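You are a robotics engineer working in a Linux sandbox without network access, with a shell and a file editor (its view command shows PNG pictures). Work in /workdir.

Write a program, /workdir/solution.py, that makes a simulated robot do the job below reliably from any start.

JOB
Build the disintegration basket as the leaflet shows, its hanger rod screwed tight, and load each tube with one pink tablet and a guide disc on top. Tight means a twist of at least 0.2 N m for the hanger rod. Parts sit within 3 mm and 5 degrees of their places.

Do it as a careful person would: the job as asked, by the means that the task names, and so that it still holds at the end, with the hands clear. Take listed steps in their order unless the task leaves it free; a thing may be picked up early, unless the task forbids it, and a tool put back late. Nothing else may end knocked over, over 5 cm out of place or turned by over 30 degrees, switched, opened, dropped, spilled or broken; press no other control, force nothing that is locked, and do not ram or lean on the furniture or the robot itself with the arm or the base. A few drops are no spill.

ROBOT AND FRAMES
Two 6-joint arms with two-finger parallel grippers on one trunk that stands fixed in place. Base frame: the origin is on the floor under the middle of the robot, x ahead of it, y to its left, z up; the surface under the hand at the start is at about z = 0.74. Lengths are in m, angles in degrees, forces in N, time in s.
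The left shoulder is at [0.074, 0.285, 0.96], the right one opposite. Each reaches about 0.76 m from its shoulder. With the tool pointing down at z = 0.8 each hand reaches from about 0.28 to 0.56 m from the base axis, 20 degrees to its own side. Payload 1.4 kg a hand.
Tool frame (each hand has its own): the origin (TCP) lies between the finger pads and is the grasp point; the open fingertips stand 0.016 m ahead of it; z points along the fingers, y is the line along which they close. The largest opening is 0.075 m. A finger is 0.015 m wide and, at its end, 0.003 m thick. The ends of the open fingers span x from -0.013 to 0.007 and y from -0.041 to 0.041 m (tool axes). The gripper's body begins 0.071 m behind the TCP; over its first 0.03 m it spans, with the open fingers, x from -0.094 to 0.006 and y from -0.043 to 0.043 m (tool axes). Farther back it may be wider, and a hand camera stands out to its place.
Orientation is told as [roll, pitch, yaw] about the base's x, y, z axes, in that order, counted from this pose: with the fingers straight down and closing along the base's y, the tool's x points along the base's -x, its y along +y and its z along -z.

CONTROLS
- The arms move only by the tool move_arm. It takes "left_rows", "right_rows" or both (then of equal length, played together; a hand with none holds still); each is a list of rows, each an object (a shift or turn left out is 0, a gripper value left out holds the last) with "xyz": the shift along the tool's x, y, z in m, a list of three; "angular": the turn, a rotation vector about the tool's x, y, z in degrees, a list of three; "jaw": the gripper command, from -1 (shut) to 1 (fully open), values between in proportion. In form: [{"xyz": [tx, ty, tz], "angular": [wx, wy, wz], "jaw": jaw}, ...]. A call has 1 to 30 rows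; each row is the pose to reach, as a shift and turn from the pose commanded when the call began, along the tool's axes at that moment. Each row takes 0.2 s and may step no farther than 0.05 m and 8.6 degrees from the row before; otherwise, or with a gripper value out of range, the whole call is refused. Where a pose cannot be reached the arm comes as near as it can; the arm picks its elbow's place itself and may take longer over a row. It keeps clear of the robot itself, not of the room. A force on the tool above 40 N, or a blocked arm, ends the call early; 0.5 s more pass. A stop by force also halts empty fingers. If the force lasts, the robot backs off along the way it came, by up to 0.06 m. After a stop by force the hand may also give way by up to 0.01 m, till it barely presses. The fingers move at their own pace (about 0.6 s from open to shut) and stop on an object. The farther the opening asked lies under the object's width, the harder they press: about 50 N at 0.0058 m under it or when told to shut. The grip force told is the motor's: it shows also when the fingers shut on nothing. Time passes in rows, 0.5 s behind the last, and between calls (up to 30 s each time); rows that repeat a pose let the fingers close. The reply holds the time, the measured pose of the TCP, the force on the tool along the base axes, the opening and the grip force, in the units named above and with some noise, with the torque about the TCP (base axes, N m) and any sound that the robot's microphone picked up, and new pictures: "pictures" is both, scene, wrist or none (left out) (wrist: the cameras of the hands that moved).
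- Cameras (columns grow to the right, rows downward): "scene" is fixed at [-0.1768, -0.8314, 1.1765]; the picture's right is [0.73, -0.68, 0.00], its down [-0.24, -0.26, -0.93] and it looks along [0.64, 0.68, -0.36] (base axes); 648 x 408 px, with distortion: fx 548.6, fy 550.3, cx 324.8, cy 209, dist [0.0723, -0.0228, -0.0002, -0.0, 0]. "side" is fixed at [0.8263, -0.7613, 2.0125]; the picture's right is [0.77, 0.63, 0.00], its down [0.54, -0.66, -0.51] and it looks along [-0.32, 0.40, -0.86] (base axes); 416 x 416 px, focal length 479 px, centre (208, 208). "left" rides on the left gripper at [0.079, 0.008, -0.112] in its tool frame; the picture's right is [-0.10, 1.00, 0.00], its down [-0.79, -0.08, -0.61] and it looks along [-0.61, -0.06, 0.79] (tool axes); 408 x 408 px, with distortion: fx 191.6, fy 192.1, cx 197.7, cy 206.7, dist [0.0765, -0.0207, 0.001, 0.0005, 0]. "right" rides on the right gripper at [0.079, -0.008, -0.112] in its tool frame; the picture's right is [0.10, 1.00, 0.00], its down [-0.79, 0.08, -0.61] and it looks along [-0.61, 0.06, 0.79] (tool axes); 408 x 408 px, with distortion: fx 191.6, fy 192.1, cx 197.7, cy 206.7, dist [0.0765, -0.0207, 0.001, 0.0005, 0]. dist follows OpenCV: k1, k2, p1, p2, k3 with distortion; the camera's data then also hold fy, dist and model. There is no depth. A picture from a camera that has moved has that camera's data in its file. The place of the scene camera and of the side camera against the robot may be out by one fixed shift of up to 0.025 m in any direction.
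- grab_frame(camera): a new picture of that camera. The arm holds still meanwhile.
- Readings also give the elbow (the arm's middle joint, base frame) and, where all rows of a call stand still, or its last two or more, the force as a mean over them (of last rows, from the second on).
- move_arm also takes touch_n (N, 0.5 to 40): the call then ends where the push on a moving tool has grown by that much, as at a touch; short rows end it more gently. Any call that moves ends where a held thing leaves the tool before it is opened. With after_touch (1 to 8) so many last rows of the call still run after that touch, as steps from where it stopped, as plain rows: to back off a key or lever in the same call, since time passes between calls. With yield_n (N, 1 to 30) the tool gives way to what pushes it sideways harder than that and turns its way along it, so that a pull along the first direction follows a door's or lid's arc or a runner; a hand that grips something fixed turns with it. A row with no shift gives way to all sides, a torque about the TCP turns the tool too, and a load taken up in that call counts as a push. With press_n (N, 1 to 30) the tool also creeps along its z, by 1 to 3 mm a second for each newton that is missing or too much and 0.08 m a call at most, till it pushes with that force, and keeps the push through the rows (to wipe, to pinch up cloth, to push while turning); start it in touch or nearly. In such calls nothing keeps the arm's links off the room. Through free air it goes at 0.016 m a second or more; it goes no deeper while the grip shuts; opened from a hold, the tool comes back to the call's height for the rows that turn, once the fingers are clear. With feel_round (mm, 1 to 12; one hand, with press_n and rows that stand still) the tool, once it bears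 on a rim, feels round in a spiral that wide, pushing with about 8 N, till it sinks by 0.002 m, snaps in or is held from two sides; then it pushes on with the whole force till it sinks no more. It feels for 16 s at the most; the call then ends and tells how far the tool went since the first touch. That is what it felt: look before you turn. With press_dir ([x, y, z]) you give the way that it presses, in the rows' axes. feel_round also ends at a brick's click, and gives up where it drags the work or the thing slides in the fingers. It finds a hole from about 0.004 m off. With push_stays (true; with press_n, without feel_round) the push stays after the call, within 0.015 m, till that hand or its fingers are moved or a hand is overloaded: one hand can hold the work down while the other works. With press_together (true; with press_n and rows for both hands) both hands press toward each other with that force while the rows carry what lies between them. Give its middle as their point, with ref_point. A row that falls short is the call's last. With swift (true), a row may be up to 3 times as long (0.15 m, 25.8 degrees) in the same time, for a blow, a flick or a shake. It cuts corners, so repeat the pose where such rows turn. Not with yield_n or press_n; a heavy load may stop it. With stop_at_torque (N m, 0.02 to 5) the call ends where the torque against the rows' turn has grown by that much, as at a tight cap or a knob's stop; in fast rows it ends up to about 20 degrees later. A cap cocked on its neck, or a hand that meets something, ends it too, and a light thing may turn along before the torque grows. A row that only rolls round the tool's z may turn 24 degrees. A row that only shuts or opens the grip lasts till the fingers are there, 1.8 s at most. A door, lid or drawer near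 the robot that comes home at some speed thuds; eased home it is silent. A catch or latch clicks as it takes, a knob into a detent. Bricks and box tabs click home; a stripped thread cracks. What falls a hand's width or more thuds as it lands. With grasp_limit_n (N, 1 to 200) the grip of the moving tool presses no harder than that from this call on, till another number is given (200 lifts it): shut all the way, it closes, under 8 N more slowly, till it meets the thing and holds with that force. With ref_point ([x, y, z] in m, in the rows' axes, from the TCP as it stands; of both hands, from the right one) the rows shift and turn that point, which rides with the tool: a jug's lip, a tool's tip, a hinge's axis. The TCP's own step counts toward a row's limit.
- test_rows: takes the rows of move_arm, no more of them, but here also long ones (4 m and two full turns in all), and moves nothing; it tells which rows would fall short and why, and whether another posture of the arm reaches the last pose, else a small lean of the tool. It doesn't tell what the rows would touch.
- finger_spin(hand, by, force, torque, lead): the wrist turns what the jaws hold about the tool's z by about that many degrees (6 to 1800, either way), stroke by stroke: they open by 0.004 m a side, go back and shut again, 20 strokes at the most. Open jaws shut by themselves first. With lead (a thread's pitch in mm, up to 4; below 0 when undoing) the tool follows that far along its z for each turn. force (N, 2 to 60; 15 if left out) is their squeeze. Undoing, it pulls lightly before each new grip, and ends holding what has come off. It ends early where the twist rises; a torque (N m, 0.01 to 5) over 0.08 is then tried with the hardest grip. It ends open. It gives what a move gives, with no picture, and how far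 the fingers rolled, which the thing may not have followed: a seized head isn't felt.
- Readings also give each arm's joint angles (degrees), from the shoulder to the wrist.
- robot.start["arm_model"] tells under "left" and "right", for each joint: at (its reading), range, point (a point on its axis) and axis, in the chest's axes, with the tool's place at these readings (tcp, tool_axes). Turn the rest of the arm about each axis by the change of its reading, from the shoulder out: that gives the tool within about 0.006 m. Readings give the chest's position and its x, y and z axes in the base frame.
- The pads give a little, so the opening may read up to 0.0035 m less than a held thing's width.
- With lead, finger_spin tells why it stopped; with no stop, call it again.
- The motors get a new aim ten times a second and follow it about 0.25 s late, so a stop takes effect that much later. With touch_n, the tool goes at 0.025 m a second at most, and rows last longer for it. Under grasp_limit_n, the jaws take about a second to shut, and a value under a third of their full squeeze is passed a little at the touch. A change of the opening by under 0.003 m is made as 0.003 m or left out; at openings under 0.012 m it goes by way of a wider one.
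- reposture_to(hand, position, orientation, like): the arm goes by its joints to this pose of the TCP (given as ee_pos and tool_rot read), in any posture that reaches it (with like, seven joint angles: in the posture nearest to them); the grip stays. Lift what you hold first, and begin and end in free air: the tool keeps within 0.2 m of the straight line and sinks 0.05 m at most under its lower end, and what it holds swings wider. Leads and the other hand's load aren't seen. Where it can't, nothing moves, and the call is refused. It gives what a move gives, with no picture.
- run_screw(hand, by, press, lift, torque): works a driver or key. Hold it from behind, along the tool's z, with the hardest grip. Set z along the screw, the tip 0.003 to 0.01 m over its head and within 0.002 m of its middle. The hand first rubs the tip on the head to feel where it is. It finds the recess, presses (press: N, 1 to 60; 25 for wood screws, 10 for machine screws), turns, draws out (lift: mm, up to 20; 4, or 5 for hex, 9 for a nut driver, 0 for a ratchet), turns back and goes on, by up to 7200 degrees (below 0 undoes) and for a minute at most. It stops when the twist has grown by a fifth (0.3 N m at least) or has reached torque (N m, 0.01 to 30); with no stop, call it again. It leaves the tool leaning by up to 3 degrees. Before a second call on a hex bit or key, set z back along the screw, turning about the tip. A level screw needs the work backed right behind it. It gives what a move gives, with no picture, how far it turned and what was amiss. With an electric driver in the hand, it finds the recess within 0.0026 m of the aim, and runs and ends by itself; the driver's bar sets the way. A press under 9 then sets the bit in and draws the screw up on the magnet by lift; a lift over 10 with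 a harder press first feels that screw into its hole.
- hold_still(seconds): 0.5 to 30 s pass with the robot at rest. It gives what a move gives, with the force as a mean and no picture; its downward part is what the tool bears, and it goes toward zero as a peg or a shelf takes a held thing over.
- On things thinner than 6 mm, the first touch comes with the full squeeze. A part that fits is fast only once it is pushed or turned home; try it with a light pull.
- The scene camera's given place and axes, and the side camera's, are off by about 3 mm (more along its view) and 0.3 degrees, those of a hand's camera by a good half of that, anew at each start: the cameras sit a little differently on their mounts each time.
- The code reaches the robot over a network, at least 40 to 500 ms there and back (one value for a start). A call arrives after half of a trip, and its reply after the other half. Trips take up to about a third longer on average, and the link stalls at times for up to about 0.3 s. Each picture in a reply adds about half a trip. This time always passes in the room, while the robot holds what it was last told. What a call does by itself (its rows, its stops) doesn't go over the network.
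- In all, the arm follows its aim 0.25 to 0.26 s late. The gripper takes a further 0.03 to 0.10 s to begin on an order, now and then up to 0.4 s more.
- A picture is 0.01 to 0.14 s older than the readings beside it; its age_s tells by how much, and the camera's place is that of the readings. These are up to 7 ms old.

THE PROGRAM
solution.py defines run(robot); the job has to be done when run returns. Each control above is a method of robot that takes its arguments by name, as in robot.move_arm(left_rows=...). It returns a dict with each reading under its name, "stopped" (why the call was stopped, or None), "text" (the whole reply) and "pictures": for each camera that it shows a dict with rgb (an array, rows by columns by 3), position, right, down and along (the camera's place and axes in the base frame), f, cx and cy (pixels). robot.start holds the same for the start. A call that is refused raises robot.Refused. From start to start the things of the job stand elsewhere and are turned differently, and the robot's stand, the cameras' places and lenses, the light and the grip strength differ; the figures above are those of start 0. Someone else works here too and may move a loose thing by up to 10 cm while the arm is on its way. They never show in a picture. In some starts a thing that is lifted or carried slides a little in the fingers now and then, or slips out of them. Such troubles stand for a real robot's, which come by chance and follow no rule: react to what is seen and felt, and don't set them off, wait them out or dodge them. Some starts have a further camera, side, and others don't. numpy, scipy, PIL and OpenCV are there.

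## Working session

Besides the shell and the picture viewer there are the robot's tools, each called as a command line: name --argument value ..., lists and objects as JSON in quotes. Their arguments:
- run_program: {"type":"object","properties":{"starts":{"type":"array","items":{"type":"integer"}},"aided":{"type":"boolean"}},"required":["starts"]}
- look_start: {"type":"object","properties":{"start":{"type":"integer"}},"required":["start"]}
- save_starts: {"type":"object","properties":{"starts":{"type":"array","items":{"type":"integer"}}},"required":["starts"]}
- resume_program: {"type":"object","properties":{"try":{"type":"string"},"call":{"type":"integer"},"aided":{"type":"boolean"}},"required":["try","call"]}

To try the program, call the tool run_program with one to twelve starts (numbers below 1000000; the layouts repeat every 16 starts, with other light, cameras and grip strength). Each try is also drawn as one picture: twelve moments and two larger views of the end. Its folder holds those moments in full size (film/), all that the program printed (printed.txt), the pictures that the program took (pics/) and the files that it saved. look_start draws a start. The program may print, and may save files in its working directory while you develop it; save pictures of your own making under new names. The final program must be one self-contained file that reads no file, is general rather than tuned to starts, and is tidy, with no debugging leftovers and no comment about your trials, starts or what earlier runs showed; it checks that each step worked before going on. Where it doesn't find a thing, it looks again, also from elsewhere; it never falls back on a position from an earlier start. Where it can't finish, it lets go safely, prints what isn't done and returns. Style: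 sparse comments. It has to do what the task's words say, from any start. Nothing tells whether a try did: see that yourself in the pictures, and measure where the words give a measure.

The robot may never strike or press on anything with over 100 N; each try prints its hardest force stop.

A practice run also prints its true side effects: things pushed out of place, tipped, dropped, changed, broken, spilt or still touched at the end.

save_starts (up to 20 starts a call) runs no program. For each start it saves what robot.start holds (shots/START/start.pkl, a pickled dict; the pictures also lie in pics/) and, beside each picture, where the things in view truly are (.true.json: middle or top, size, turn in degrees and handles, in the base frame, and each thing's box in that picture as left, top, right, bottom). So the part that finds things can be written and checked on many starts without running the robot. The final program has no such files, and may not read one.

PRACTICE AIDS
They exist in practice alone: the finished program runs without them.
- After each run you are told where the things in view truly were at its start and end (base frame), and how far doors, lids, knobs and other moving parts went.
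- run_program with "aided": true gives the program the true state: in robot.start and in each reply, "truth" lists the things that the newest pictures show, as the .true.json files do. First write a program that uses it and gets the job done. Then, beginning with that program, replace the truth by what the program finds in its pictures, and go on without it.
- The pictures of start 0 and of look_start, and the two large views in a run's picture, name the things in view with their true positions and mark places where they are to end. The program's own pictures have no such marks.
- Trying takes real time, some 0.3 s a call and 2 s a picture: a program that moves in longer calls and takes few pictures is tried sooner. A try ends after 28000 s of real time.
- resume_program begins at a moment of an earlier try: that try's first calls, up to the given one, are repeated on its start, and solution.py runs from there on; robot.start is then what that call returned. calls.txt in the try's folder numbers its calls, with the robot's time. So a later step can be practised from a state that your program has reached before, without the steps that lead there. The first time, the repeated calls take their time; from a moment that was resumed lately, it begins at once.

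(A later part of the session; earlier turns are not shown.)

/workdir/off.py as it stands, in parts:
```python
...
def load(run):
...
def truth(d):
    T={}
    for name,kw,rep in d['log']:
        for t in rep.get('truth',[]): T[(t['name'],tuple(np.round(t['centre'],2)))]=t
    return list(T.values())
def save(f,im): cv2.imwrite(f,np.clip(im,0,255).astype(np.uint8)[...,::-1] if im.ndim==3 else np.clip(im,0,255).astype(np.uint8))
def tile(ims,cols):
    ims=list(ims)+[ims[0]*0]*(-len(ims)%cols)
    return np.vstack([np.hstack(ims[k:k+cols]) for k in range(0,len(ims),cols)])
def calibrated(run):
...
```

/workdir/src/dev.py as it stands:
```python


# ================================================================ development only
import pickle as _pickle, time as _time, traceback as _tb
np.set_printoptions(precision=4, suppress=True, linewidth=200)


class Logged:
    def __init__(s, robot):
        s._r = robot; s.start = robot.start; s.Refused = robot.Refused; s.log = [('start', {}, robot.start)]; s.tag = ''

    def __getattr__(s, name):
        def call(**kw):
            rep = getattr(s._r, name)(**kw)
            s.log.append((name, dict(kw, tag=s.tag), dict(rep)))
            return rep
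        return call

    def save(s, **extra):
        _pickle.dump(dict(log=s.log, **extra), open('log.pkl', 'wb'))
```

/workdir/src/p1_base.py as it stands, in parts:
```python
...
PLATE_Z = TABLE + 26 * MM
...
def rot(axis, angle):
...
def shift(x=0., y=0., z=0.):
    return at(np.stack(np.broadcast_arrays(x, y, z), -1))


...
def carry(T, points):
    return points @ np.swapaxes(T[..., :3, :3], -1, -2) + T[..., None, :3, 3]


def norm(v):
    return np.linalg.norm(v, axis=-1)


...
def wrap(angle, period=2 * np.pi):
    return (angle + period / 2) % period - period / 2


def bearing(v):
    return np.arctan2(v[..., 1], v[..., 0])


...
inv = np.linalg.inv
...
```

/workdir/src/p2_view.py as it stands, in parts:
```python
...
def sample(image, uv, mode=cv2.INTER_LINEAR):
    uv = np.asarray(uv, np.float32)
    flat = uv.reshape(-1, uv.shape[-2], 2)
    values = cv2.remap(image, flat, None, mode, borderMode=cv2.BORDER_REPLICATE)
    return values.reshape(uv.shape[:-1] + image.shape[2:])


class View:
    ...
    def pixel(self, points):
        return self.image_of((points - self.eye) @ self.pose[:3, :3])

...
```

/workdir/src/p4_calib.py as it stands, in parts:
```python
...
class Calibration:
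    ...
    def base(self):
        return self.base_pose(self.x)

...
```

View /workdir/v/a.png

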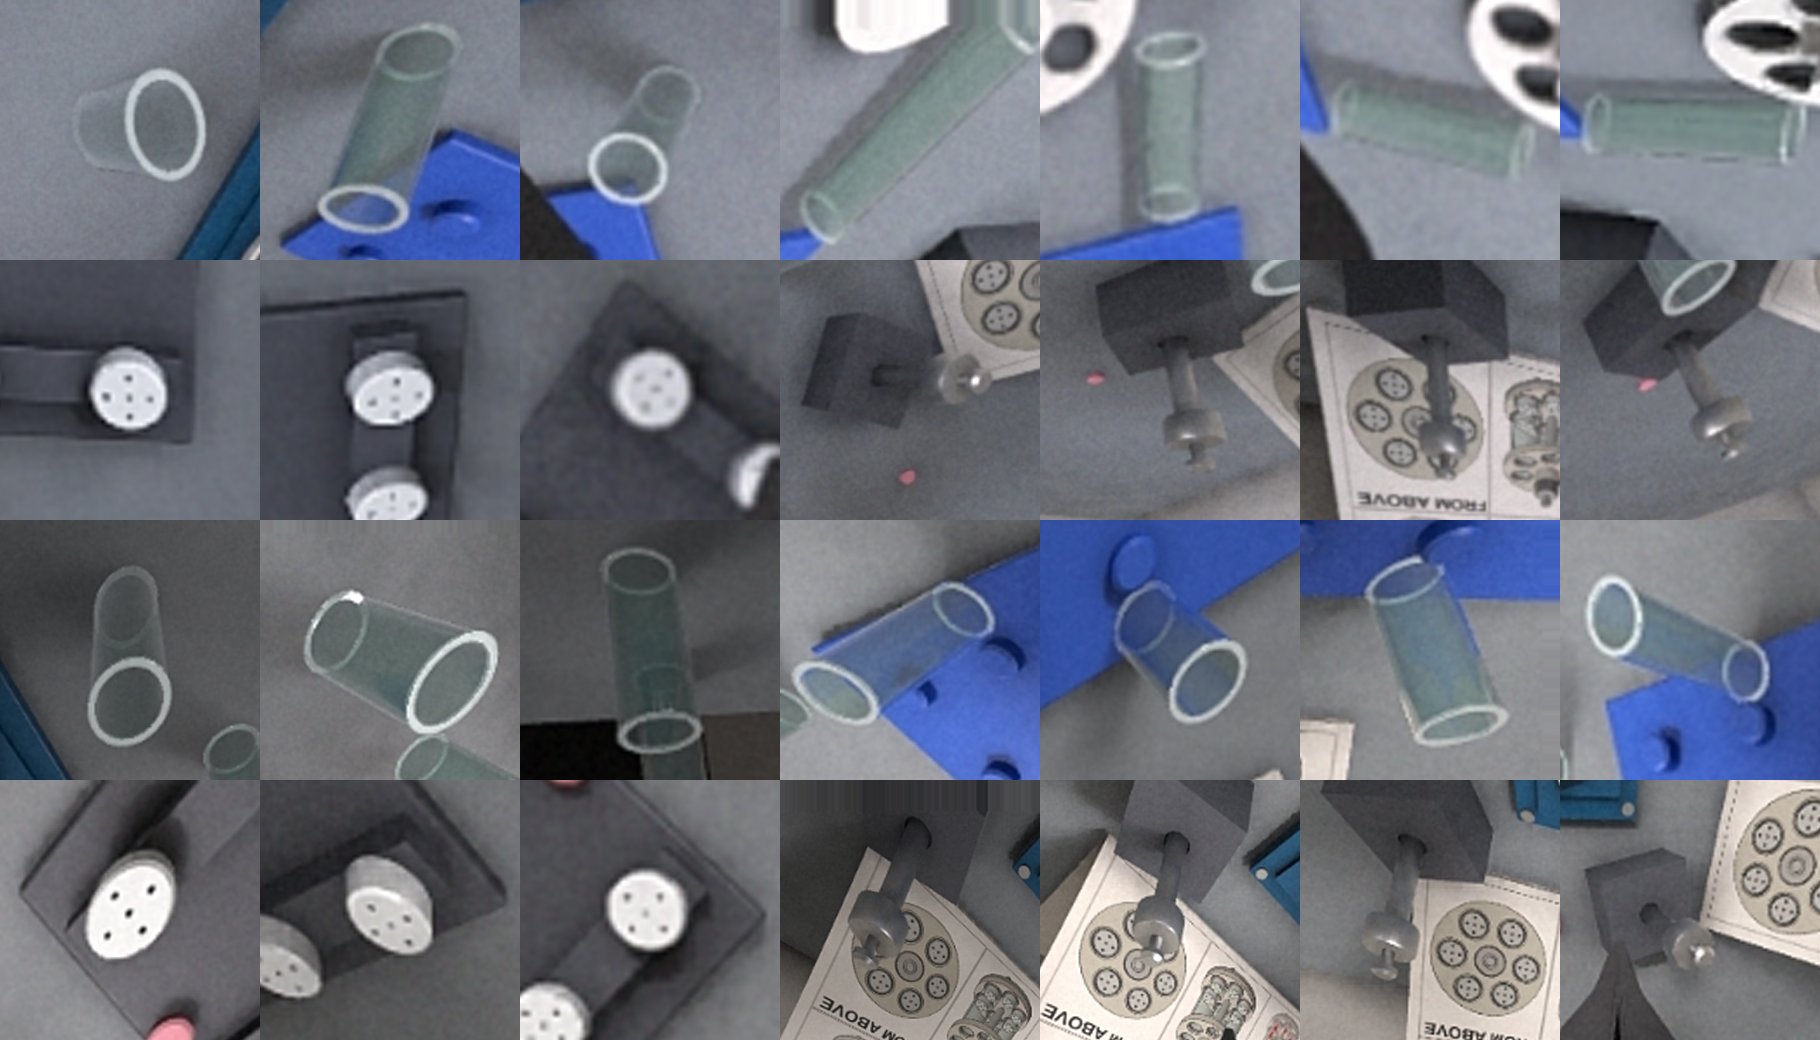

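```bash
cd /workdir; cat > t11.py <<'E'
exec(open('off.py').read())
import warnings;warnings.simplefilter('ignore')
G=_pickle.load(open('v/gauge.pkl','rb'))
def slab(V,T,us,vs,maxd=.33,f=np.nanmedian):
    P=carry(T,np.stack(np.broadcast_arrays(us[None,:],vs[:,None],0),-1));A=[]
    for v in V:
        uv=v.pixel(P);m=(sample(v.open_sky,uv,cv2.INTER_NEAREST)>0)&(norm(P-v.eye)<maxd)
        A.append(np.where(m[...,None],sample(v.rgb,uv,cv2.INTER_CUBIC)/v.level*110,np.nan))
    return np.nan_to_num(f(A,0)).astype(np.float32)
def ticks(im,us,vs):
    for k,u in enumerate(us):
        if abs(wrap(u,.01))<abs(us[1]-us[0])/2: im[:6 if abs(u)>1e-4 else 14,k]=im[-6:,k]=(255,255,0)
    for k,u in enumerate(vs):
        if abs(wrap(u,.01))<abs(vs[1]-vs[0])/2: im[k,:6 if abs(u)>1e-4 else 14]=im[k,-6:]=(255,255,0)
    return im
if __name__=='__main__':
  run='008_start26';arms,V,d,C=calibrated(run);g=inv(G[run])
  D=carry(g,np.array(sorted([t['centre'] for t in truth(d) if 'disc' in t['name']],key=lambda c:-c[1])))
  a=bearing(D[0]-D[4]);ims=[]
  us=np.arange(-.1,.04,.0004);vs=np.arange(.04,-.11,-.0004)
  for z in(.746,.754): ims.append(ticks(slab(V,shift(D[0,0],D[0,1],z)@rot(Z,a+np.pi)@rot(X,0)@np.diag([-1,1,1,1.]),us,vs)*1.6,us,vs))
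  for z in(.7515,.759):ims.append(ticks(slab(V,C.base@shift(z=z-PLATE_Z),us+.12,vs+.05)*1.3,us+.12,vs+.05))
  ims2=[]
  for z in(.74,.775,.78,.785): ims2.append(ticks(slab(V,g@shift(.535,-.125,z),us+.03,vs+.035)*1.6,us+.03,vs+.035))
  save('v/a.png',tile(ims+ims2,4))
E
python t11.py
```

```text
(no output)
```

View /workdir/v/a.png

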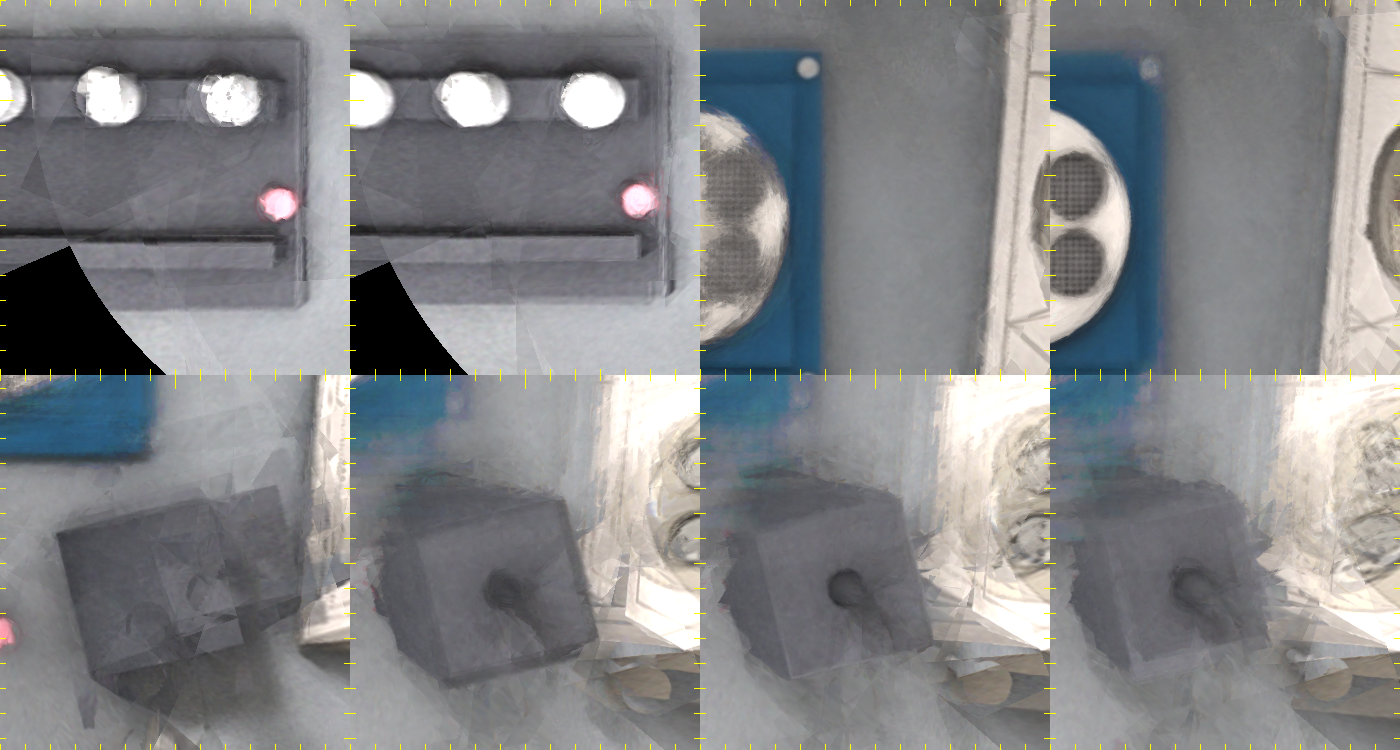

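```bash
cd /workdir && ls && wc -l src/*.py && cat build.py sub.py off.py
```

```text
build.py
dev
err0.py
fing.py
fite.py
fitk.py
fitp.py
fitp2.py
fitt.py
fr.py
maps.py
mont.py
off.py
pics
runs
shots
solution.py
src
start0
sub.py
t.py
t1.py
t10.py
t11.py
t2.py
t3.py
t4.py
t5.py
t6.py
t7.py
t8.py
t9.py
up.py
v
   20 src/dev.py
  176 src/p1_base.py
  173 src/p2_view.py
   94 src/p3_arm.py
   86 src/p4_calib.py
   39 src/x_cal.py
   20 src/x_survey.py
  608 total
import sys,glob
parts=sorted(glob.glob('src/p[0-9]*.py'))
extra=[] if sys.argv[1]=='final' else ['src/dev.py']+['src/'+a+'.py' for a in sys.argv[1:]]
open('solution.py','w').write(''.join(open(f).read() for f in parts+extra))
compile(open('solution.py').read(),'solution.py','exec')
def sub(f,a,b):
    f=f if '/' in f else __import__('glob').glob(f'/workdir/src/{f}*.py')[0]
    s=open(f).read();assert s.count(a)>=1,(f,a);open(f,'w').write(s.replace(a,b))
def between(f,a,b,new):
    f=f if '/' in f else __import__('glob').glob(f'/workdir/src/{f}*.py')[0]
    s=open(f).read();i=s.index(a);j=s.index(b,i) if b else len(s);open(f,'w').write(s[:i]+new+s[j:])
import glob,sys,os,json
exec(''.join(open(f).read() for f in sorted(glob.glob('/workdir/src/p[0-9]*.py'))+['/workdir/src/dev.py']))
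def load(run):
    d=_pickle.load(open(glob.glob(f'/workdir/runs/{run}/log.pkl')[-1],'rb'));L=d['log']
    class R: start=L[0][2]
    arms=[Arm(R,s) for s in('left','right')];V=[]
    for i,(name,kw,rep) in enumerate(L):
        for a in arms:
            if a.side+'_width' in rep: a.take(rep)
            if i and a.side in (rep.get('pictures') or {}):
                v=View(a,rep['pictures'][a.side]);v.tag=kw.get('tag');v.i=i;v.rep=rep;V.append(v)
    return arms,V,d
def truth(d):
    T={}
    for name,kw,rep in d['log']:
        for t in rep.get('truth',[]): T[(t['name'],tuple(np.round(t['centre'],2)))]=t
    return list(T.values())
def save(f,im): cv2.imwrite(f,np.clip(im,0,255).astype(np.uint8)[...,::-1] if im.ndim==3 else np.clip(im,0,255).astype(np.uint8))
def tile(ims,cols):
    ims=list(ims)+[ims[0]*0]*(-len(ims)%cols)
    return np.vstack([np.hstack(ims[k:k+cols]) for k in range(0,len(ims),cols)])
def calibrated(run):
    arms,V,d=load(run);C=Calibration(arms)
    for v in V:
        f=spot_base(v)
        if f:C.add(v,f)
    C.solve()
    for v in V:v.update()
    return arms,V,d,C
```

```bash
cd /workdir && cat src/p1_base.py src/p2_view.py
```

```text
"""Builds the disintegration basket and loads its tubes, guided by the two hand cameras.

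Poses are 4x4 matrices in the base frame, lengths in metres, angles in radians.
"""
import itertools
from types import SimpleNamespace

import cv2
import numpy as np
from scipy import ndimage
from scipy.optimize import least_squares
from scipy.spatial.transform import Rotation

DEG = np.pi / 180
MM = 1e-3
X, Y, Z = 0, 1, 2

TABLE = 0.74
PLATE_R, HOLE_RING = 48 * MM, 31 * MM
PLATE_Z = TABLE + 26 * MM
POCKET_DEPTH = 4 * MM
TUBE_R, TUBE_LEN = 13 * MM, 77.5 * MM
LID_THICK, HUB_R, HUB_HEIGHT = 9 * MM, 12.3 * MM, 15 * MM
TABLET_R, TABLET_THICK = 6 * MM, 6 * MM
DISC_R, DISC_THICK = 10.35 * MM, 9.5 * MM
HOLE_ANGLES = (90 + 60 * np.arange(6)) * DEG
HOLES = HOLE_RING * np.c_[np.cos(HOLE_ANGLES), np.sin(HOLE_ANGLES), np.zeros(6)]


class Setback(Exception):
    """A step did not work out; it may be tried again."""


# ---------------------------------------------------------------- geometry

def rot(axis, angle):
    i, j = (axis + 1) % 3, (axis + 2) % 3
    T = np.tile(np.eye(4), np.shape(angle) + (1, 1))
    T[..., i, i] = T[..., j, j] = np.cos(angle)
    T[..., j, i] = np.sin(angle)
    T[..., i, j] = -np.sin(angle)
    return T


def at(p):
    T = np.tile(np.eye(4), np.shape(p)[:-1] + (1, 1))
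    T[..., :3, 3] = p
    return T


def shift(x=0., y=0., z=0.):
    return at(np.stack(np.broadcast_arrays(x, y, z), -1))


def twist(v):
    """Pose from a shift and a rotation vector."""
    v = np.asarray(v, float)
    T = at(v[..., :3])
    T[..., :3, :3] = Rotation.from_rotvec(v[..., 3:]).as_matrix()
    return T


def untwist(T):
    return np.concatenate([T[..., :3, 3], Rotation.from_matrix(T[..., :3, :3]).as_rotvec()], -1)


def carry(T, points):
    return points @ np.swapaxes(T[..., :3, :3], -1, -2) + T[..., None, :3, 3]


def norm(v):
    return np.linalg.norm(v, axis=-1)


def unit(v):
    return v / norm(v)[..., None]


def wrap(angle, period=2 * np.pi):
    return (angle + period / 2) % period - period / 2


def bearing(v):
    return np.arctan2(v[..., 1], v[..., 0])


def grid(*axes):
    return [a.ravel() for a in np.meshgrid(*axes, indexing='ij')]


inv = np.linalg.inv
DOWN = np.diag([-1., 1., -1., 1.])


def facing(yaw, lean):
    """Tool orientation with the fingers leaning from straight down toward the direction yaw."""
    return rot(Z, yaw) @ rot(Y, -lean) @ DOWN


# ---------------------------------------------------------------- the arms

UPPER_ARM, FOREARM, ELBOW_BEND, WRIST = 0.264, 0.2523, 0.24, 0.0742
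WRIST_TO_TCP = np.array([0.044, 0, 0.1664])
JOINT_LOW = np.array([-148, -88, 2, -88, -88, -118]) * DEG
JOINT_HIGH = np.array([148, 118, 175, 88, 88, 118]) * DEG
MAX_OPENING = 75 * MM
CAMERA_MOUNT = {
    'left': shift(0.079, 0.0078, -0.113) @ rot(Z, 95.59 * DEG) @ rot(X, -37.74 * DEG),
    'right': shift(0.0793, -0.0082, -0.1116) @ rot(Z, 84.41 * DEG) @ rot(X, -37.72 * DEG)}


def link_frames(q):
    q = np.moveaxis(q, -1, 0)
    elbow = rot(Z, q[0]) @ shift(x=0.02) @ rot(Y, q[1]) @ shift(z=UPPER_ARM)
    forearm = elbow @ rot(Y, q[2] - ELBOW_BEND) @ shift(z=FOREARM)
    wrist = forearm @ rot(Y, q[3] + ELBOW_BEND) @ shift(z=WRIST)
    return elbow, forearm, wrist, wrist @ rot(X, q[4]) @ rot(Z, q[5]) @ at(WRIST_TO_TCP)


def forward(q):
    """Tool poses in the frame of the arm's root."""
    return link_frames(q)[-1]


def inverse(T):
    """Joint angles for tool poses; NaN where the arm is too short."""
    w = T[..., :3, 3] - T[..., :3, :3] @ WRIST_TO_TCP
    swing = bearing(w)
    M = rot(Z, -swing) @ T
    dip = np.arctan2(M[..., 0, 2], M[..., 2, 2]) % (2 * np.pi)
    N = rot(Y, -dip) @ M
    r = norm(w[..., :2]) - 0.02 - WRIST * np.sin(dip)
    z = w[..., 2] - WRIST * np.cos(dip)
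    c = (r * r + z * z - UPPER_ARM ** 2 - FOREARM ** 2) / (2 * UPPER_ARM * FOREARM)
    bend = np.arccos(np.where(abs(c) <= 1, c, np.nan))
    shoulder = np.arctan2(r, z) - np.arctan2(FOREARM * np.sin(bend), UPPER_ARM + FOREARM * np.cos(bend))
    elbow = bend + ELBOW_BEND
    return np.stack([swing, shoulder, elbow, dip - shoulder - elbow,
                     np.arctan2(-N[..., 1, 2], N[..., 2, 2]), np.arctan2(-N[..., 0, 1], N[..., 0, 0])], -1)


def sag(q):
    """How far the shoulder and the wrist give under the arm's own weight."""
    dip = q[..., 1:4].sum(-1)
    out = np.zeros(np.shape(q))
    out[..., 1] = (0.2 + 0.35 * np.sin(q[..., 1])) * DEG
    out[..., 3] = 0.55 * np.sin(dip) * DEG
    out[..., 4] = 0.34 * np.cos(dip) * np.sin(q[..., 4]) * DEG
    return out


def finger_points():
    """Surface points of one finger; y counts outward from its pad."""
    points = []
    for z in (16, 13, 10, 6, 2, -3, -9, -16, -25, -36, -50, -64, -78):
        back = np.interp(z, (-50, -14, 10, 16), (-94, -38, -13, -7))
        thick = np.interp(z, (-55, -19, -10, 0, 16), (29, 10.3, 6.8, 4.7, 3))
        xs = np.linspace(back, 7.5, int((7.5 - back) / (5 if z > -5 else 11)) + 2)
        points += [(x, y, z) for x in xs for y in (0, thick)]
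    return np.array(points) * MM


def palm_balls():
    """Balls (x, y, z, radius) round the gripper's body and its camera."""
    balls = [(x, y, z, 12) for x in (-84, -64, -44, -24, -4) for y in (-36, -12, 12, 36) for z in (-80, -96)]
    balls += [(-44, 0, z, 34) for z in (-120, -145, -170)]
    balls += [(x, 0, -125, 9) for x in (0, 20, 40, 60)] + [(87, y, -122, 16) for y in (-8, 8)]
    return np.array(balls, float) * MM


FINGER, PALM = finger_points(), palm_balls()


def hand_balls(opening):
    finger = np.c_[FINGER + [0, opening / 2, 0], np.zeros(len(FINGER))]
    return np.vstack([finger, finger * [1, -1, 1, 1], PALM])


# ---------------------------------------------------------------- pictures

def sample(image, uv, mode=cv2.INTER_LINEAR):
    uv = np.asarray(uv, np.float32)
    flat = uv.reshape(-1, uv.shape[-2], 2)
    values = cv2.remap(image, flat, None, mode, borderMode=cv2.BORDER_REPLICATE)
    return values.reshape(uv.shape[:-1] + image.shape[2:])


class View:
    """One picture of a hand camera. Its pose follows the arm's calibration."""

    def __init__(self, arm, picture):
        self.arm, self.opening = arm, arm.opening
        self.rgb = picture['rgb'].astype(np.float32)
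        self.grey = self.rgb.mean(2)
        self.focal = np.array([picture['f'], picture.get('fy', picture['f'])])
        self.centre = np.array([picture['cx'], picture['cy']])
        self.dist = np.array(picture.get('dist', np.zeros(5)), float)
        given = at(picture['position'])
        given[:3, :3] = Rotation.from_matrix(np.transpose([picture[k] for k in ('right', 'down', 'along')])).as_matrix()
        self.reading = inverse(at(-arm.told_root) @ given @ inv(CAMERA_MOUNT[arm.side]))
        self.update()
        self.open_sky = self.not_hidden_by_hand()
        self.level = float(np.median(self.grey[60:260][self.open_sky[60:260] > 0]))

    def update(self):
        self.tool = self.arm.pose(self.arm.to_true(self.reading))
        self.pose = self.tool @ self.arm.mount
        self.eye = self.pose[:3, 3]

    def image_of(self, local):
        x, y = np.moveaxis(local[..., :2] / np.maximum(local[..., 2:], 0.3 * norm(local)[..., None]), -1, 0)
        k1, k2, p1, p2 = self.dist[:4]
        r = x * x + y * y
        gain = 1 + k1 * np.minimum(r, 2.5) + k2 * np.minimum(r, 2.5) ** 2
        return np.stack([x * gain + 2 * p1 * x * y + p2 * (r + 2 * x * x),
                         y * gain + p1 * (r + 2 * y * y) + 2 * p2 * x * y], -1) * self.focal + self.centre

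    def pixel(self, points):
        return self.image_of((points - self.eye) @ self.pose[:3, :3])

    def ray(self, uv):
        K = np.array([[self.focal[0], 0, self.centre[0]], [0, self.focal[1], self.centre[1]], [0, 0, 1]])
        flat = cv2.undistortPoints(np.array(uv, float).reshape(-1, 1, 2), K, self.dist)[:, 0]
        return unit(np.c_[flat, np.ones(len(flat))] @ self.pose[:3, :3].T).reshape(np.shape(uv)[:-1] + (3,))

    def at_height(self, uv, z):
        d = self.ray(uv)
        return self.eye + d * ((z - self.eye[2]) / np.minimum(d[..., 2], -0.02))[..., None]

    def not_hidden_by_hand(self):
        mask = np.zeros(self.grey.shape, np.uint8)
        mask[2:-2, 2:-2] = 1
        finger = FINGER + [0, self.opening / 2, 0]
        body = np.transpose(grid((-0.094, 0.008), (-0.052, 0.052), (-0.058, -0.15)))
        parts = [finger[(finger[:, 2] >= low) & (finger[:, 2] <= high)] * [1, side, 1]
                 for side in (-1, 1) for low, high in ((-0.017, 1), (-1, -0.015))]
        for part in parts + [body]:
            uv = self.image_of(carry(inv(self.arm.mount), part))
            cv2.fillConvexPoly(mask, cv2.convexHull(uv.round().astype(np.int32)), 0)
        return cv2.erode(mask, np.ones((5, 5), np.uint8))

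    def shows(self, points):
        return sample(self.open_sky, self.pixel(np.atleast_2d(points)), cv2.INTER_NEAREST) > 0

    def plan(self, image, xs, ys, z):
        """The picture laid onto a level plane, and where that plane is in view."""
        uv = self.pixel(np.stack(np.broadcast_arrays(xs[:, None], ys[None, :], z), -1))
        return sample(image, uv), sample(self.open_sky, uv, cv2.INTER_NEAREST) > 0


# ---------------------------------------------------------------- fitting outlines to pictures

def circle(centre, radius, count, eye):
    """Points, tangents and outward normals of a level circle, and which points face the eye."""
    a = (np.arange(count) + 0.5) * 2 * np.pi / count
    out = np.c_[np.cos(a), np.sin(a), 0 * a]
    points = np.asarray(centre) + radius * out
    return points, np.cross([0, 0, 1.], out), out, ((eye - points) * out).sum(1) > 0


def outline(*pieces):
    """Joins pieces (points, tangents, directions to the darker side, which of them to keep)."""
    return [np.concatenate([piece[k][piece[3]] for piece in pieces]) for k in range(3)]


def behind_post(points, eye, centre, radius, low, high):
    """Which points an upright cylinder hides from the eye."""
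    heights = np.linspace(low, high, 8)[:, None]
    t = np.clip((heights - points[:, 2]) / (eye[2] - points[:, 2]), 0, 1)[..., None]
    crossing = points + t * (eye - points)
    return ((norm(crossing[..., :2] - centre[:2]) < radius) & (t[..., 0] > 0)).any(0)


def find_edges(view, image, T, shape, reach):
    """Searches across each point of an outline for a step in brightness, or a bright line if it has no dark side."""
    points, tangents, darker = shape(carry(inv(T), view.eye[None])[0])
    uv, along, across = (view.pixel(carry(T, points + 1e-4 * d)) for d in (0, tangents, darker))
    along = unit(along - uv + 1e-12)
    normal = along[:, ::-1] * [-1, 1]
    normal *= np.where(((across - uv) * normal).sum(1) < 0, -1, 1)[:, None]
    steps = np.arange(-reach - 2, reach + 2.01, 0.5)
    line = uv[:, None] + normal[:, None] * steps[:, None]
    profile = sum(sample(image, line + k * along[:, None], cv2.INTER_CUBIC) for k in (-0.8, 0, 0.8)) / 3
    ridge = profile[:, 4:-4] - (profile[:, :-8] + profile[:, 8:]) / 2
    response = np.where(norm(darker)[:, None] > 0, profile[:, 3:-5] - profile[:, 5:-3], ridge / 2)
    before, here, after = response[:, :-2], response[:, 1:-1], response[:, 2:]
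    steps = steps[5:-5]
    peaks = np.where((here >= before) & (here > after), here, 0)
    best = np.arange(len(uv)), (peaks * np.exp(-0.5 * (steps / reach) ** 2)).argmax(1)
    offset = steps[best[1]] + (before - after)[best] / (4 * np.minimum((before - 2 * here + after)[best], -1e-6))
    seen = sample(view.open_sky, uv, cv2.INTER_NEAREST) > 0
    found = seen & (peaks[best] > 0.025 * view.level)
    return SimpleNamespace(points=points[found], uv=(uv + normal * offset[:, None])[found], normal=normal[found],
                           is_step=norm(darker[found]) > 0, sought=seen.sum())


class Fit:
    """The pose of an outline that best matches some pictures, held near a guess by slack (in its own axes)."""

    GLOW = 0.3  # pixels by which bright faces may look larger than they are

    def __init__(self, views, shape, guess, slack, reaches=(4, 3, 2, 1.5)):
        slack = np.asarray(slack, float)
        x = np.zeros(7)
        probes = np.vstack([np.zeros(6), np.eye(6) * 1e-5])
        for reach in reaches:
            edges = [find_edges(v, v.grey, guess @ twist(x[:6] * slack), shape, reach) for v in views]
            glow = self.GLOW * np.concatenate([e.is_step for e in edges])
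            for _ in range(3):
                T = guess @ twist(x[:6] * slack + probes)
                errors = np.hstack([((v.pixel(carry(T, e.points)) - e.uv) * e.normal).sum(-1) for v, e in zip(views, edges)])
                miss = errors[0] + glow * x[6]
                slope = np.vstack([(errors[1:] - errors[0]) * 1e5 * slack[:, None], glow])
                weighted = slope / (1 + (miss / (0.25 * reach)) ** 2) / 0.6 ** 2
                information = weighted @ slope.T + np.eye(7)
                x -= np.linalg.solve(information, weighted @ miss + x)
        self.pose = guess @ twist(x[:6] * slack)
        self.place = self.pose[:3, 3]
        self.spread = inv(information)[:6, :6] * np.outer(slack, slack)
        self.count = int((abs(miss) < 0.7).sum())
        self.quality = self.count / max(sum(e.sought for e in edges), 1)


def slack(across, up, tilt, spin):
    return [across * MM, across * MM, up * MM, tilt * DEG, tilt * DEG, spin * DEG]


def hole_rims(eye, near_radius, far_radius, far_drop):
    for centre in HOLES:
        points, tangents, out, near = circle(centre, near_radius, 24, eye)
        points[~near] = centre + far_radius * out[~near] - [0, 0, far_drop]
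        yield points, tangents, -out, np.ones(24, bool)


def base_shape(eye):
    """The lower plate on its stand, about the middle of the plate's top."""
    points, tangents, out, near = circle((0, 0, 0), PLATE_R, 72, eye)
    points[near, 2] = -6.4 * MM
    pieces = [(points, tangents, out, np.ones(72, bool)), *hole_rims(eye, 13.95 * MM, 13.4 * MM, 1 * MM)]
    for x, y in itertools.product((-63 * MM, 63 * MM), repeat=2):
        pieces.append(circle((x, y, -14.7 * MM), 4 * MM, 10, eye)[:3] + (np.ones(10, bool),))
    return outline(*pieces)


def lid_shape(eye):
    """The top plate, about the middle of its flat top."""
    pieces = [circle((0, 0, 0), PLATE_R, 72, eye)[:3] + (np.ones(72, bool),)]
    pieces += hole_rims(eye, 11.7 * MM, 10.7 * MM, 1.5 * MM)
    return outline(*[piece[:3] + (~behind_post(piece[0], eye, np.zeros(3), HUB_R + MM, 0, HUB_HEIGHT),) for piece in pieces])
```

```bash
cd /workdir && cat src/p3_arm.py src/p4_calib.py src/dev.py src/x_cal.py
```

```text
# ---------------------------------------------------------------- moving

SLACK_SIDE = np.array([1.0, 0, 0, 0, 1.0, 1.0]) * DEG


def straight(start, end, step=0.01):
    """Poses along a straight line, without its start."""
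    move = untwist(inv(start) @ end)
    count = int(max(norm(move[:3]) / step, norm(move[3:]) / (170 * DEG * step))) + 1
    return start @ twist(move * np.linspace(0, 1, count + 1)[1:, None])


class Arm:
    """An arm whose true joint angles are its readings plus offsets that the camera finds."""

    def __init__(self, robot, side):
        self.robot, self.side = robot, side
        self.outward = 1 if side == 'left' else -1
        self.told_root = np.array(robot.start['chest position']) + [0.06, 0.3 * self.outward, 0]
        self.root, self.offset, self.mount = at(self.told_root), np.zeros(6), CAMERA_MOUNT[side]
        self.take(robot.start)
        self.aim = self.reading
        self.load = np.zeros((0, 4))

    def take(self, reply):
        self.reply = reply
        roll, pitch, yaw = np.array(reply[self.side + '_tool_rot']) * DEG
        read = at(reply[self.side + '_ee_pos'] - self.told_root) @ rot(Z, yaw) @ rot(Y, pitch) @ rot(X, roll) @ DOWN
        self.reading = inverse(read)
        if np.isnan(self.reading).any():
            self.reading[1:4] = np.array(reply[self.side + '_joint angles'])[[1, 3, 4]] * DEG
        self.opening = reply[self.side + '_width']

    def to_true(self, reading):
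        return reading + self.offset + sag(reading)

    def to_reading(self, q):
        return q - self.offset - sag(q - self.offset)

    @property
    def joints(self):
        return self.to_true(self.reading)

    @property
    def tool(self):
        return self.pose(self.joints)

    def pose(self, q):
        return self.root @ forward(q)

    def solve(self, T, margin=3 * DEG):
        """True joint angles for tool poses, NaN where out of reach."""
        q = inverse(inv(self.root) @ T)
        read = self.to_reading(q)
        fine = ((read > JOINT_LOW + margin) & (read < JOINT_HIGH - margin)).all(-1) & (read[..., 2] > ELBOW_BEND + margin)
        return np.where(fine[..., None], q, np.nan)

    def reaches(self, T, margin=3 * DEG):
        return ~np.isnan(self.solve(T, margin)[..., 0])

    def play(self, aims, opening=None, pace=0.04, look=False, **options):
        """Runs through joint aims, at least one row each. Returns a view if asked; a stop is left in self.stopped."""
        path = [self.aim]
        for q in aims:
            fine = forward(np.linspace(path[-1], q, 13))
            steps = untwist(inv(fine[:-1]) @ fine[1:])
            count = int(12 * max(norm(steps[:, :3]).max() / pace, norm(steps[:, 3:]).max() / (190 * DEG * pace))) + 1
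            path += list(np.linspace(path[-1], q, count + 1)[1:])
        jaw = {} if opening is None else {'jaw': float(np.clip(2 * opening / MAX_OPENING - 1, -1, 1))}
        for first in range(1, len(path), 20):
            part = np.array(path[first:first + 20])
            moves = untwist(inv(forward(self.aim)) @ forward(part))
            rows = [{'xyz': m[:3].tolist(), 'angular': (m[3:] / DEG).tolist(), **jaw} for m in moves]
            if look and first + 20 >= len(path):
                options['pictures'] = 'wrist'
            self.take(self.robot.move_arm(**{self.side + '_rows': rows}, **options))
            self.stopped = self.reply['stopped'] or next((key for key in self.reply if 'out of reach' in key), None)
            self.aim = self.reading if self.stopped else part[-1]
            if self.stopped:
                break
        return self.look() if look else None

    def look(self):
        pictures = self.reply.get('pictures') or {}
        if self.side not in pictures:
            pictures = self.robot.grab_frame(camera=self.side)['pictures']
        return View(self, pictures[self.side])

    def travel(self, waypoints, **options):
        """Goes through true joint angles and ends from one side, so that the joints' play always lies alike."""
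        *aims, goal = self.to_reading(np.array(waypoints))
        return self.play(aims + [goal + SLACK_SIDE] * 2 + [goal + SLACK_SIDE / 2, goal, goal], **options)


# ---------------------------------------------------------------- the stand and the arms' calibration

def match_plate(image, cell, hole_radius, scale=1.):
    """Best match of a white plate with six holes in a plan view: score, row, column and turn."""
    half = int(0.058 * scale / cell)
    x, y = np.mgrid[-half:half + 1, -half:half + 1] * cell / scale
    best = (-1, 0, 0, 0)
    for turn in np.arange(-30, 30, 6) * DEG:
        template = np.hypot(x, y) < PLATE_R
        for hole in carry(rot(Z, turn), HOLES):
            template &= np.hypot(x - hole[0], y - hole[1]) > hole_radius
        scores = cv2.matchTemplate(image, template.astype(np.float32), cv2.TM_CCOEFF_NORMED)
        _, score, _, (column, row) = cv2.minMaxLoc(scores)
        best = max(best, (score, row + half, column + half, turn))
    return best


def spot_base(view):
    """Finds the lower plate on its teal stand in a picture whose pose may be several degrees out."""
    r, g, b = np.moveaxis(cv2.blur(view.rgb, (3, 3)), -1, 0)
    teal = (r < 0.55 * g) & (g > 0.52 * b) & (g < 0.95 * b) & (b > 25) & (view.open_sky > 0)
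    count, _, stats, centres = cv2.connectedComponentsWithStats(teal.astype(np.uint8))
    if count < 2 or stats[1:, 4].max() < 200:
        return None
    middle = view.at_height(centres[1 + stats[1:, 4].argmax()], PLATE_Z - 0.01)
    steps = np.arange(-0.12, 0.12, 0.002)
    image = view.plan(view.rgb[..., 0], middle[0] + steps, middle[1] + steps, PLATE_Z)[0]
    (score, row, column, turn), scale = max((match_plate(image, 0.002, 13.5 * MM, s), s) for s in (0.84, 0.92, 1, 1.09, 1.19))
    if score < 0.55:
        return None
    place = view.eye + ([middle[0] + steps[row], middle[1] + steps[column], PLATE_Z] - view.eye) / scale
    rough = Fit([view], base_shape, at(place) @ rot(Z, turn), slack(20, 20, 5, 5), (4, 3, 2))
    fits = [Fit([view], base_shape, rough.pose @ rot(Z, k * 60 * DEG), slack(20, 20, 8, 8), (2, 1.5)) for k in (-1, 0, 1)]
    best = max(fits, key=lambda fit: fit.count)
    return best if best.quality > 0.6 and best.count > 110 else None


class Calibration:
    """The errors of both arms and the pose of the base, from sightings of the base."""

    # per arm: pose of the root, joint offsets, pose of the camera on its mount
    PRIOR = np.r_[slack(8, 3, 0.5, 0.01), np.array([0.6, 0.5, 0.5, 2.5, 1.5, 3]) * DEG, slack(1.5, 1.5, 0.2, 0.2)]
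    WOBBLE = np.diag(slack(0.3, 0.3, 0.08, 0.08)) ** 2

    def __init__(self, arms):
        self.arms, self.sightings = arms, []
        self.x = None

    @staticmethod
    def base_pose(x):
        return shift(x[0], x[1], PLATE_Z) @ rot(Z, x[2])

    @property
    def base(self):
        return self.base_pose(self.x)

    def add(self, view, fit):
        turn = bearing(fit.pose[:3, 0])
        if self.x is None:
            self.x = np.r_[fit.place[:2], turn, np.zeros(36)]
        seen, spread = inv(view.pose) @ fit.pose, fit.spread
        if abs(wrap(turn - self.x[2])) > np.pi / 2:
            half_turn = np.array([-1, -1, 1] * 2)
            seen, spread = seen @ rot(Z, np.pi), spread * np.outer(half_turn, half_turn)
        self.sightings.append((self.arms.index(view.arm), view.reading, seen, inv(np.linalg.cholesky(spread + self.WOBBLE))))

    def errors(self, x):
        e = x[3:].reshape(2, 18) * self.PRIOR
        roots = at([arm.told_root for arm in self.arms]) @ twist(e[:, :6])
        return roots, e[:, 6:12], np.array([CAMERA_MOUNT[arm.side] for arm in self.arms]) @ twist(e[:, 12:])

    def solve(self):
        which, readings, seen, whiten = map(np.array, zip(*self.sightings))

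        def misses(x):
            roots, offsets, mounts = self.errors(x)
            cameras = roots[which] @ forward(readings + sag(readings) + offsets[which]) @ mounts[which]
            miss = np.einsum('nij,nj->ni', whiten, untwist(inv(cameras @ seen) @ self.base_pose(x)))
            return np.r_[(miss / (1 + (norm(miss)[:, None] / 5) ** 2) ** 0.3).ravel(), x[3:]]

        result = least_squares(misses, self.x, x_scale=[0.005, 0.005, 0.01] + [1] * 36, max_nfev=60)
        self.x, self.misses = result.x, result.fun[:6 * len(which)].reshape(-1, 6)
        for arm, *errors in zip(self.arms, *self.errors(self.x)):
            arm.root, arm.offset, arm.mount = errors


# ================================================================ development only
import pickle as _pickle, time as _time, traceback as _tb
np.set_printoptions(precision=4, suppress=True, linewidth=200)


class Logged:
    def __init__(s, robot):
        s._r = robot; s.start = robot.start; s.Refused = robot.Refused; s.log = [('start', {}, robot.start)]; s.tag = ''

    def __getattr__(s, name):
        def call(**kw):
            rep = getattr(s._r, name)(**kw)
            s.log.append((name, dict(kw, tag=s.tag), dict(rep)))
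            return rep
        return call

    def save(s, **extra):
        _pickle.dump(dict(log=s.log, **extra), open('log.pkl', 'wb'))


def run(robot):
    robot = Logged(robot)
    arms = [Arm(robot, s) for s in ('left', 'right')]
    def pose(a, swing, r, z, lean, yaw=0):
        s = -a.outward * swing * DEG
        return a.solve(at(a.root * [1, 1, 0]) @ rot(Z, s) @ shift(r, 0, z) @ facing(yaw * DEG, lean * DEG))
    C = Calibration(arms)
    for a in arms:
        a.travel([pose(a, -10, .2, 1.0, 0)], opening=0)
    rng = np.random.default_rng(0)
    for a in arms:
        robot.tag = 'survey'
        for sw, r, z, lean in [(12, .26, .98, 0), (45, .44, .98, 15), (28, .44, .98, 15), (10, .44, .98, 15)]:
            v = a.travel([pose(a, sw, r, z, lean)], look=True)
            f = spot_base(v)
            if f: C.add(v, f)
        C.solve(); P = C.base[:3, 3]
        n = 60000
        T = at(P + np.c_[rng.uniform(-.25, .06, n), rng.uniform(-.2, .2, n), rng.uniform(.085, .3, n)]) @ rot(Z, rng.uniform(-3, 3, n)) @ rot(Y, rng.uniform(-1, .6, n)) @ rot(X, rng.uniform(-.6, .6, n)) @ DOWN
        q = a.solve(T, 6 * DEG); ok = ~np.isnan(q[:, 0]); T, q = T[ok], q[ok]
        loc = carry(inv(T @ a.mount), P[None])[:, 0]; uv = v.image_of(loc)
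        H = carry(T, hand_balls(0)[::4, :3]) ; low = H[..., 2] - hand_balls(0)[::4, 3]
        near = norm(H[..., :2] - P[:2]) < .12
        ok = (norm(loc) < .3) & (uv[:, 1] > 50) & (uv[:, 1] < 150) & (abs(uv[:, 0] - 200) < 130) & ((low > .9) | (near & (low > .85))).all(1) & (H[..., 0].max(1) < P[0] + .1) & (abs(q[:, 0]) < 1.2)
        q = q[ok]; pick = [0]; sc = np.array([3, 2, 2, 1, 1, .6])
        for k in range(25): pick.append(norm((q[:, None] - q[pick]) * sc).min(1).argmax())
        todo = list(q[pick]); robot.tag = 'cal'
        while todo:
            k = int(np.argmin([abs(t - a.joints).max() for t in todo])); g = todo.pop(k)
            way = np.linspace(a.joints, g, 12); Hh = carry(forward(a.root, way), hand_balls(0)[:, :3])[..., 2] - hand_balls(0)[:, 3]
            via = []
            if Hh.min() < .9:
                via = [a.joints - [0, .2, 0, 0, 0, 0], g - [0, .2, 0, 0, 0, 0]]
            v = a.travel(via + [g], look=True)
            if a.stopped: print(a.stopped)
        a.travel([a.joints - [0, .25, 0, 0, 0, 0], pose(a, -10, .2, 1.0, 0)])
    robot.save()
```

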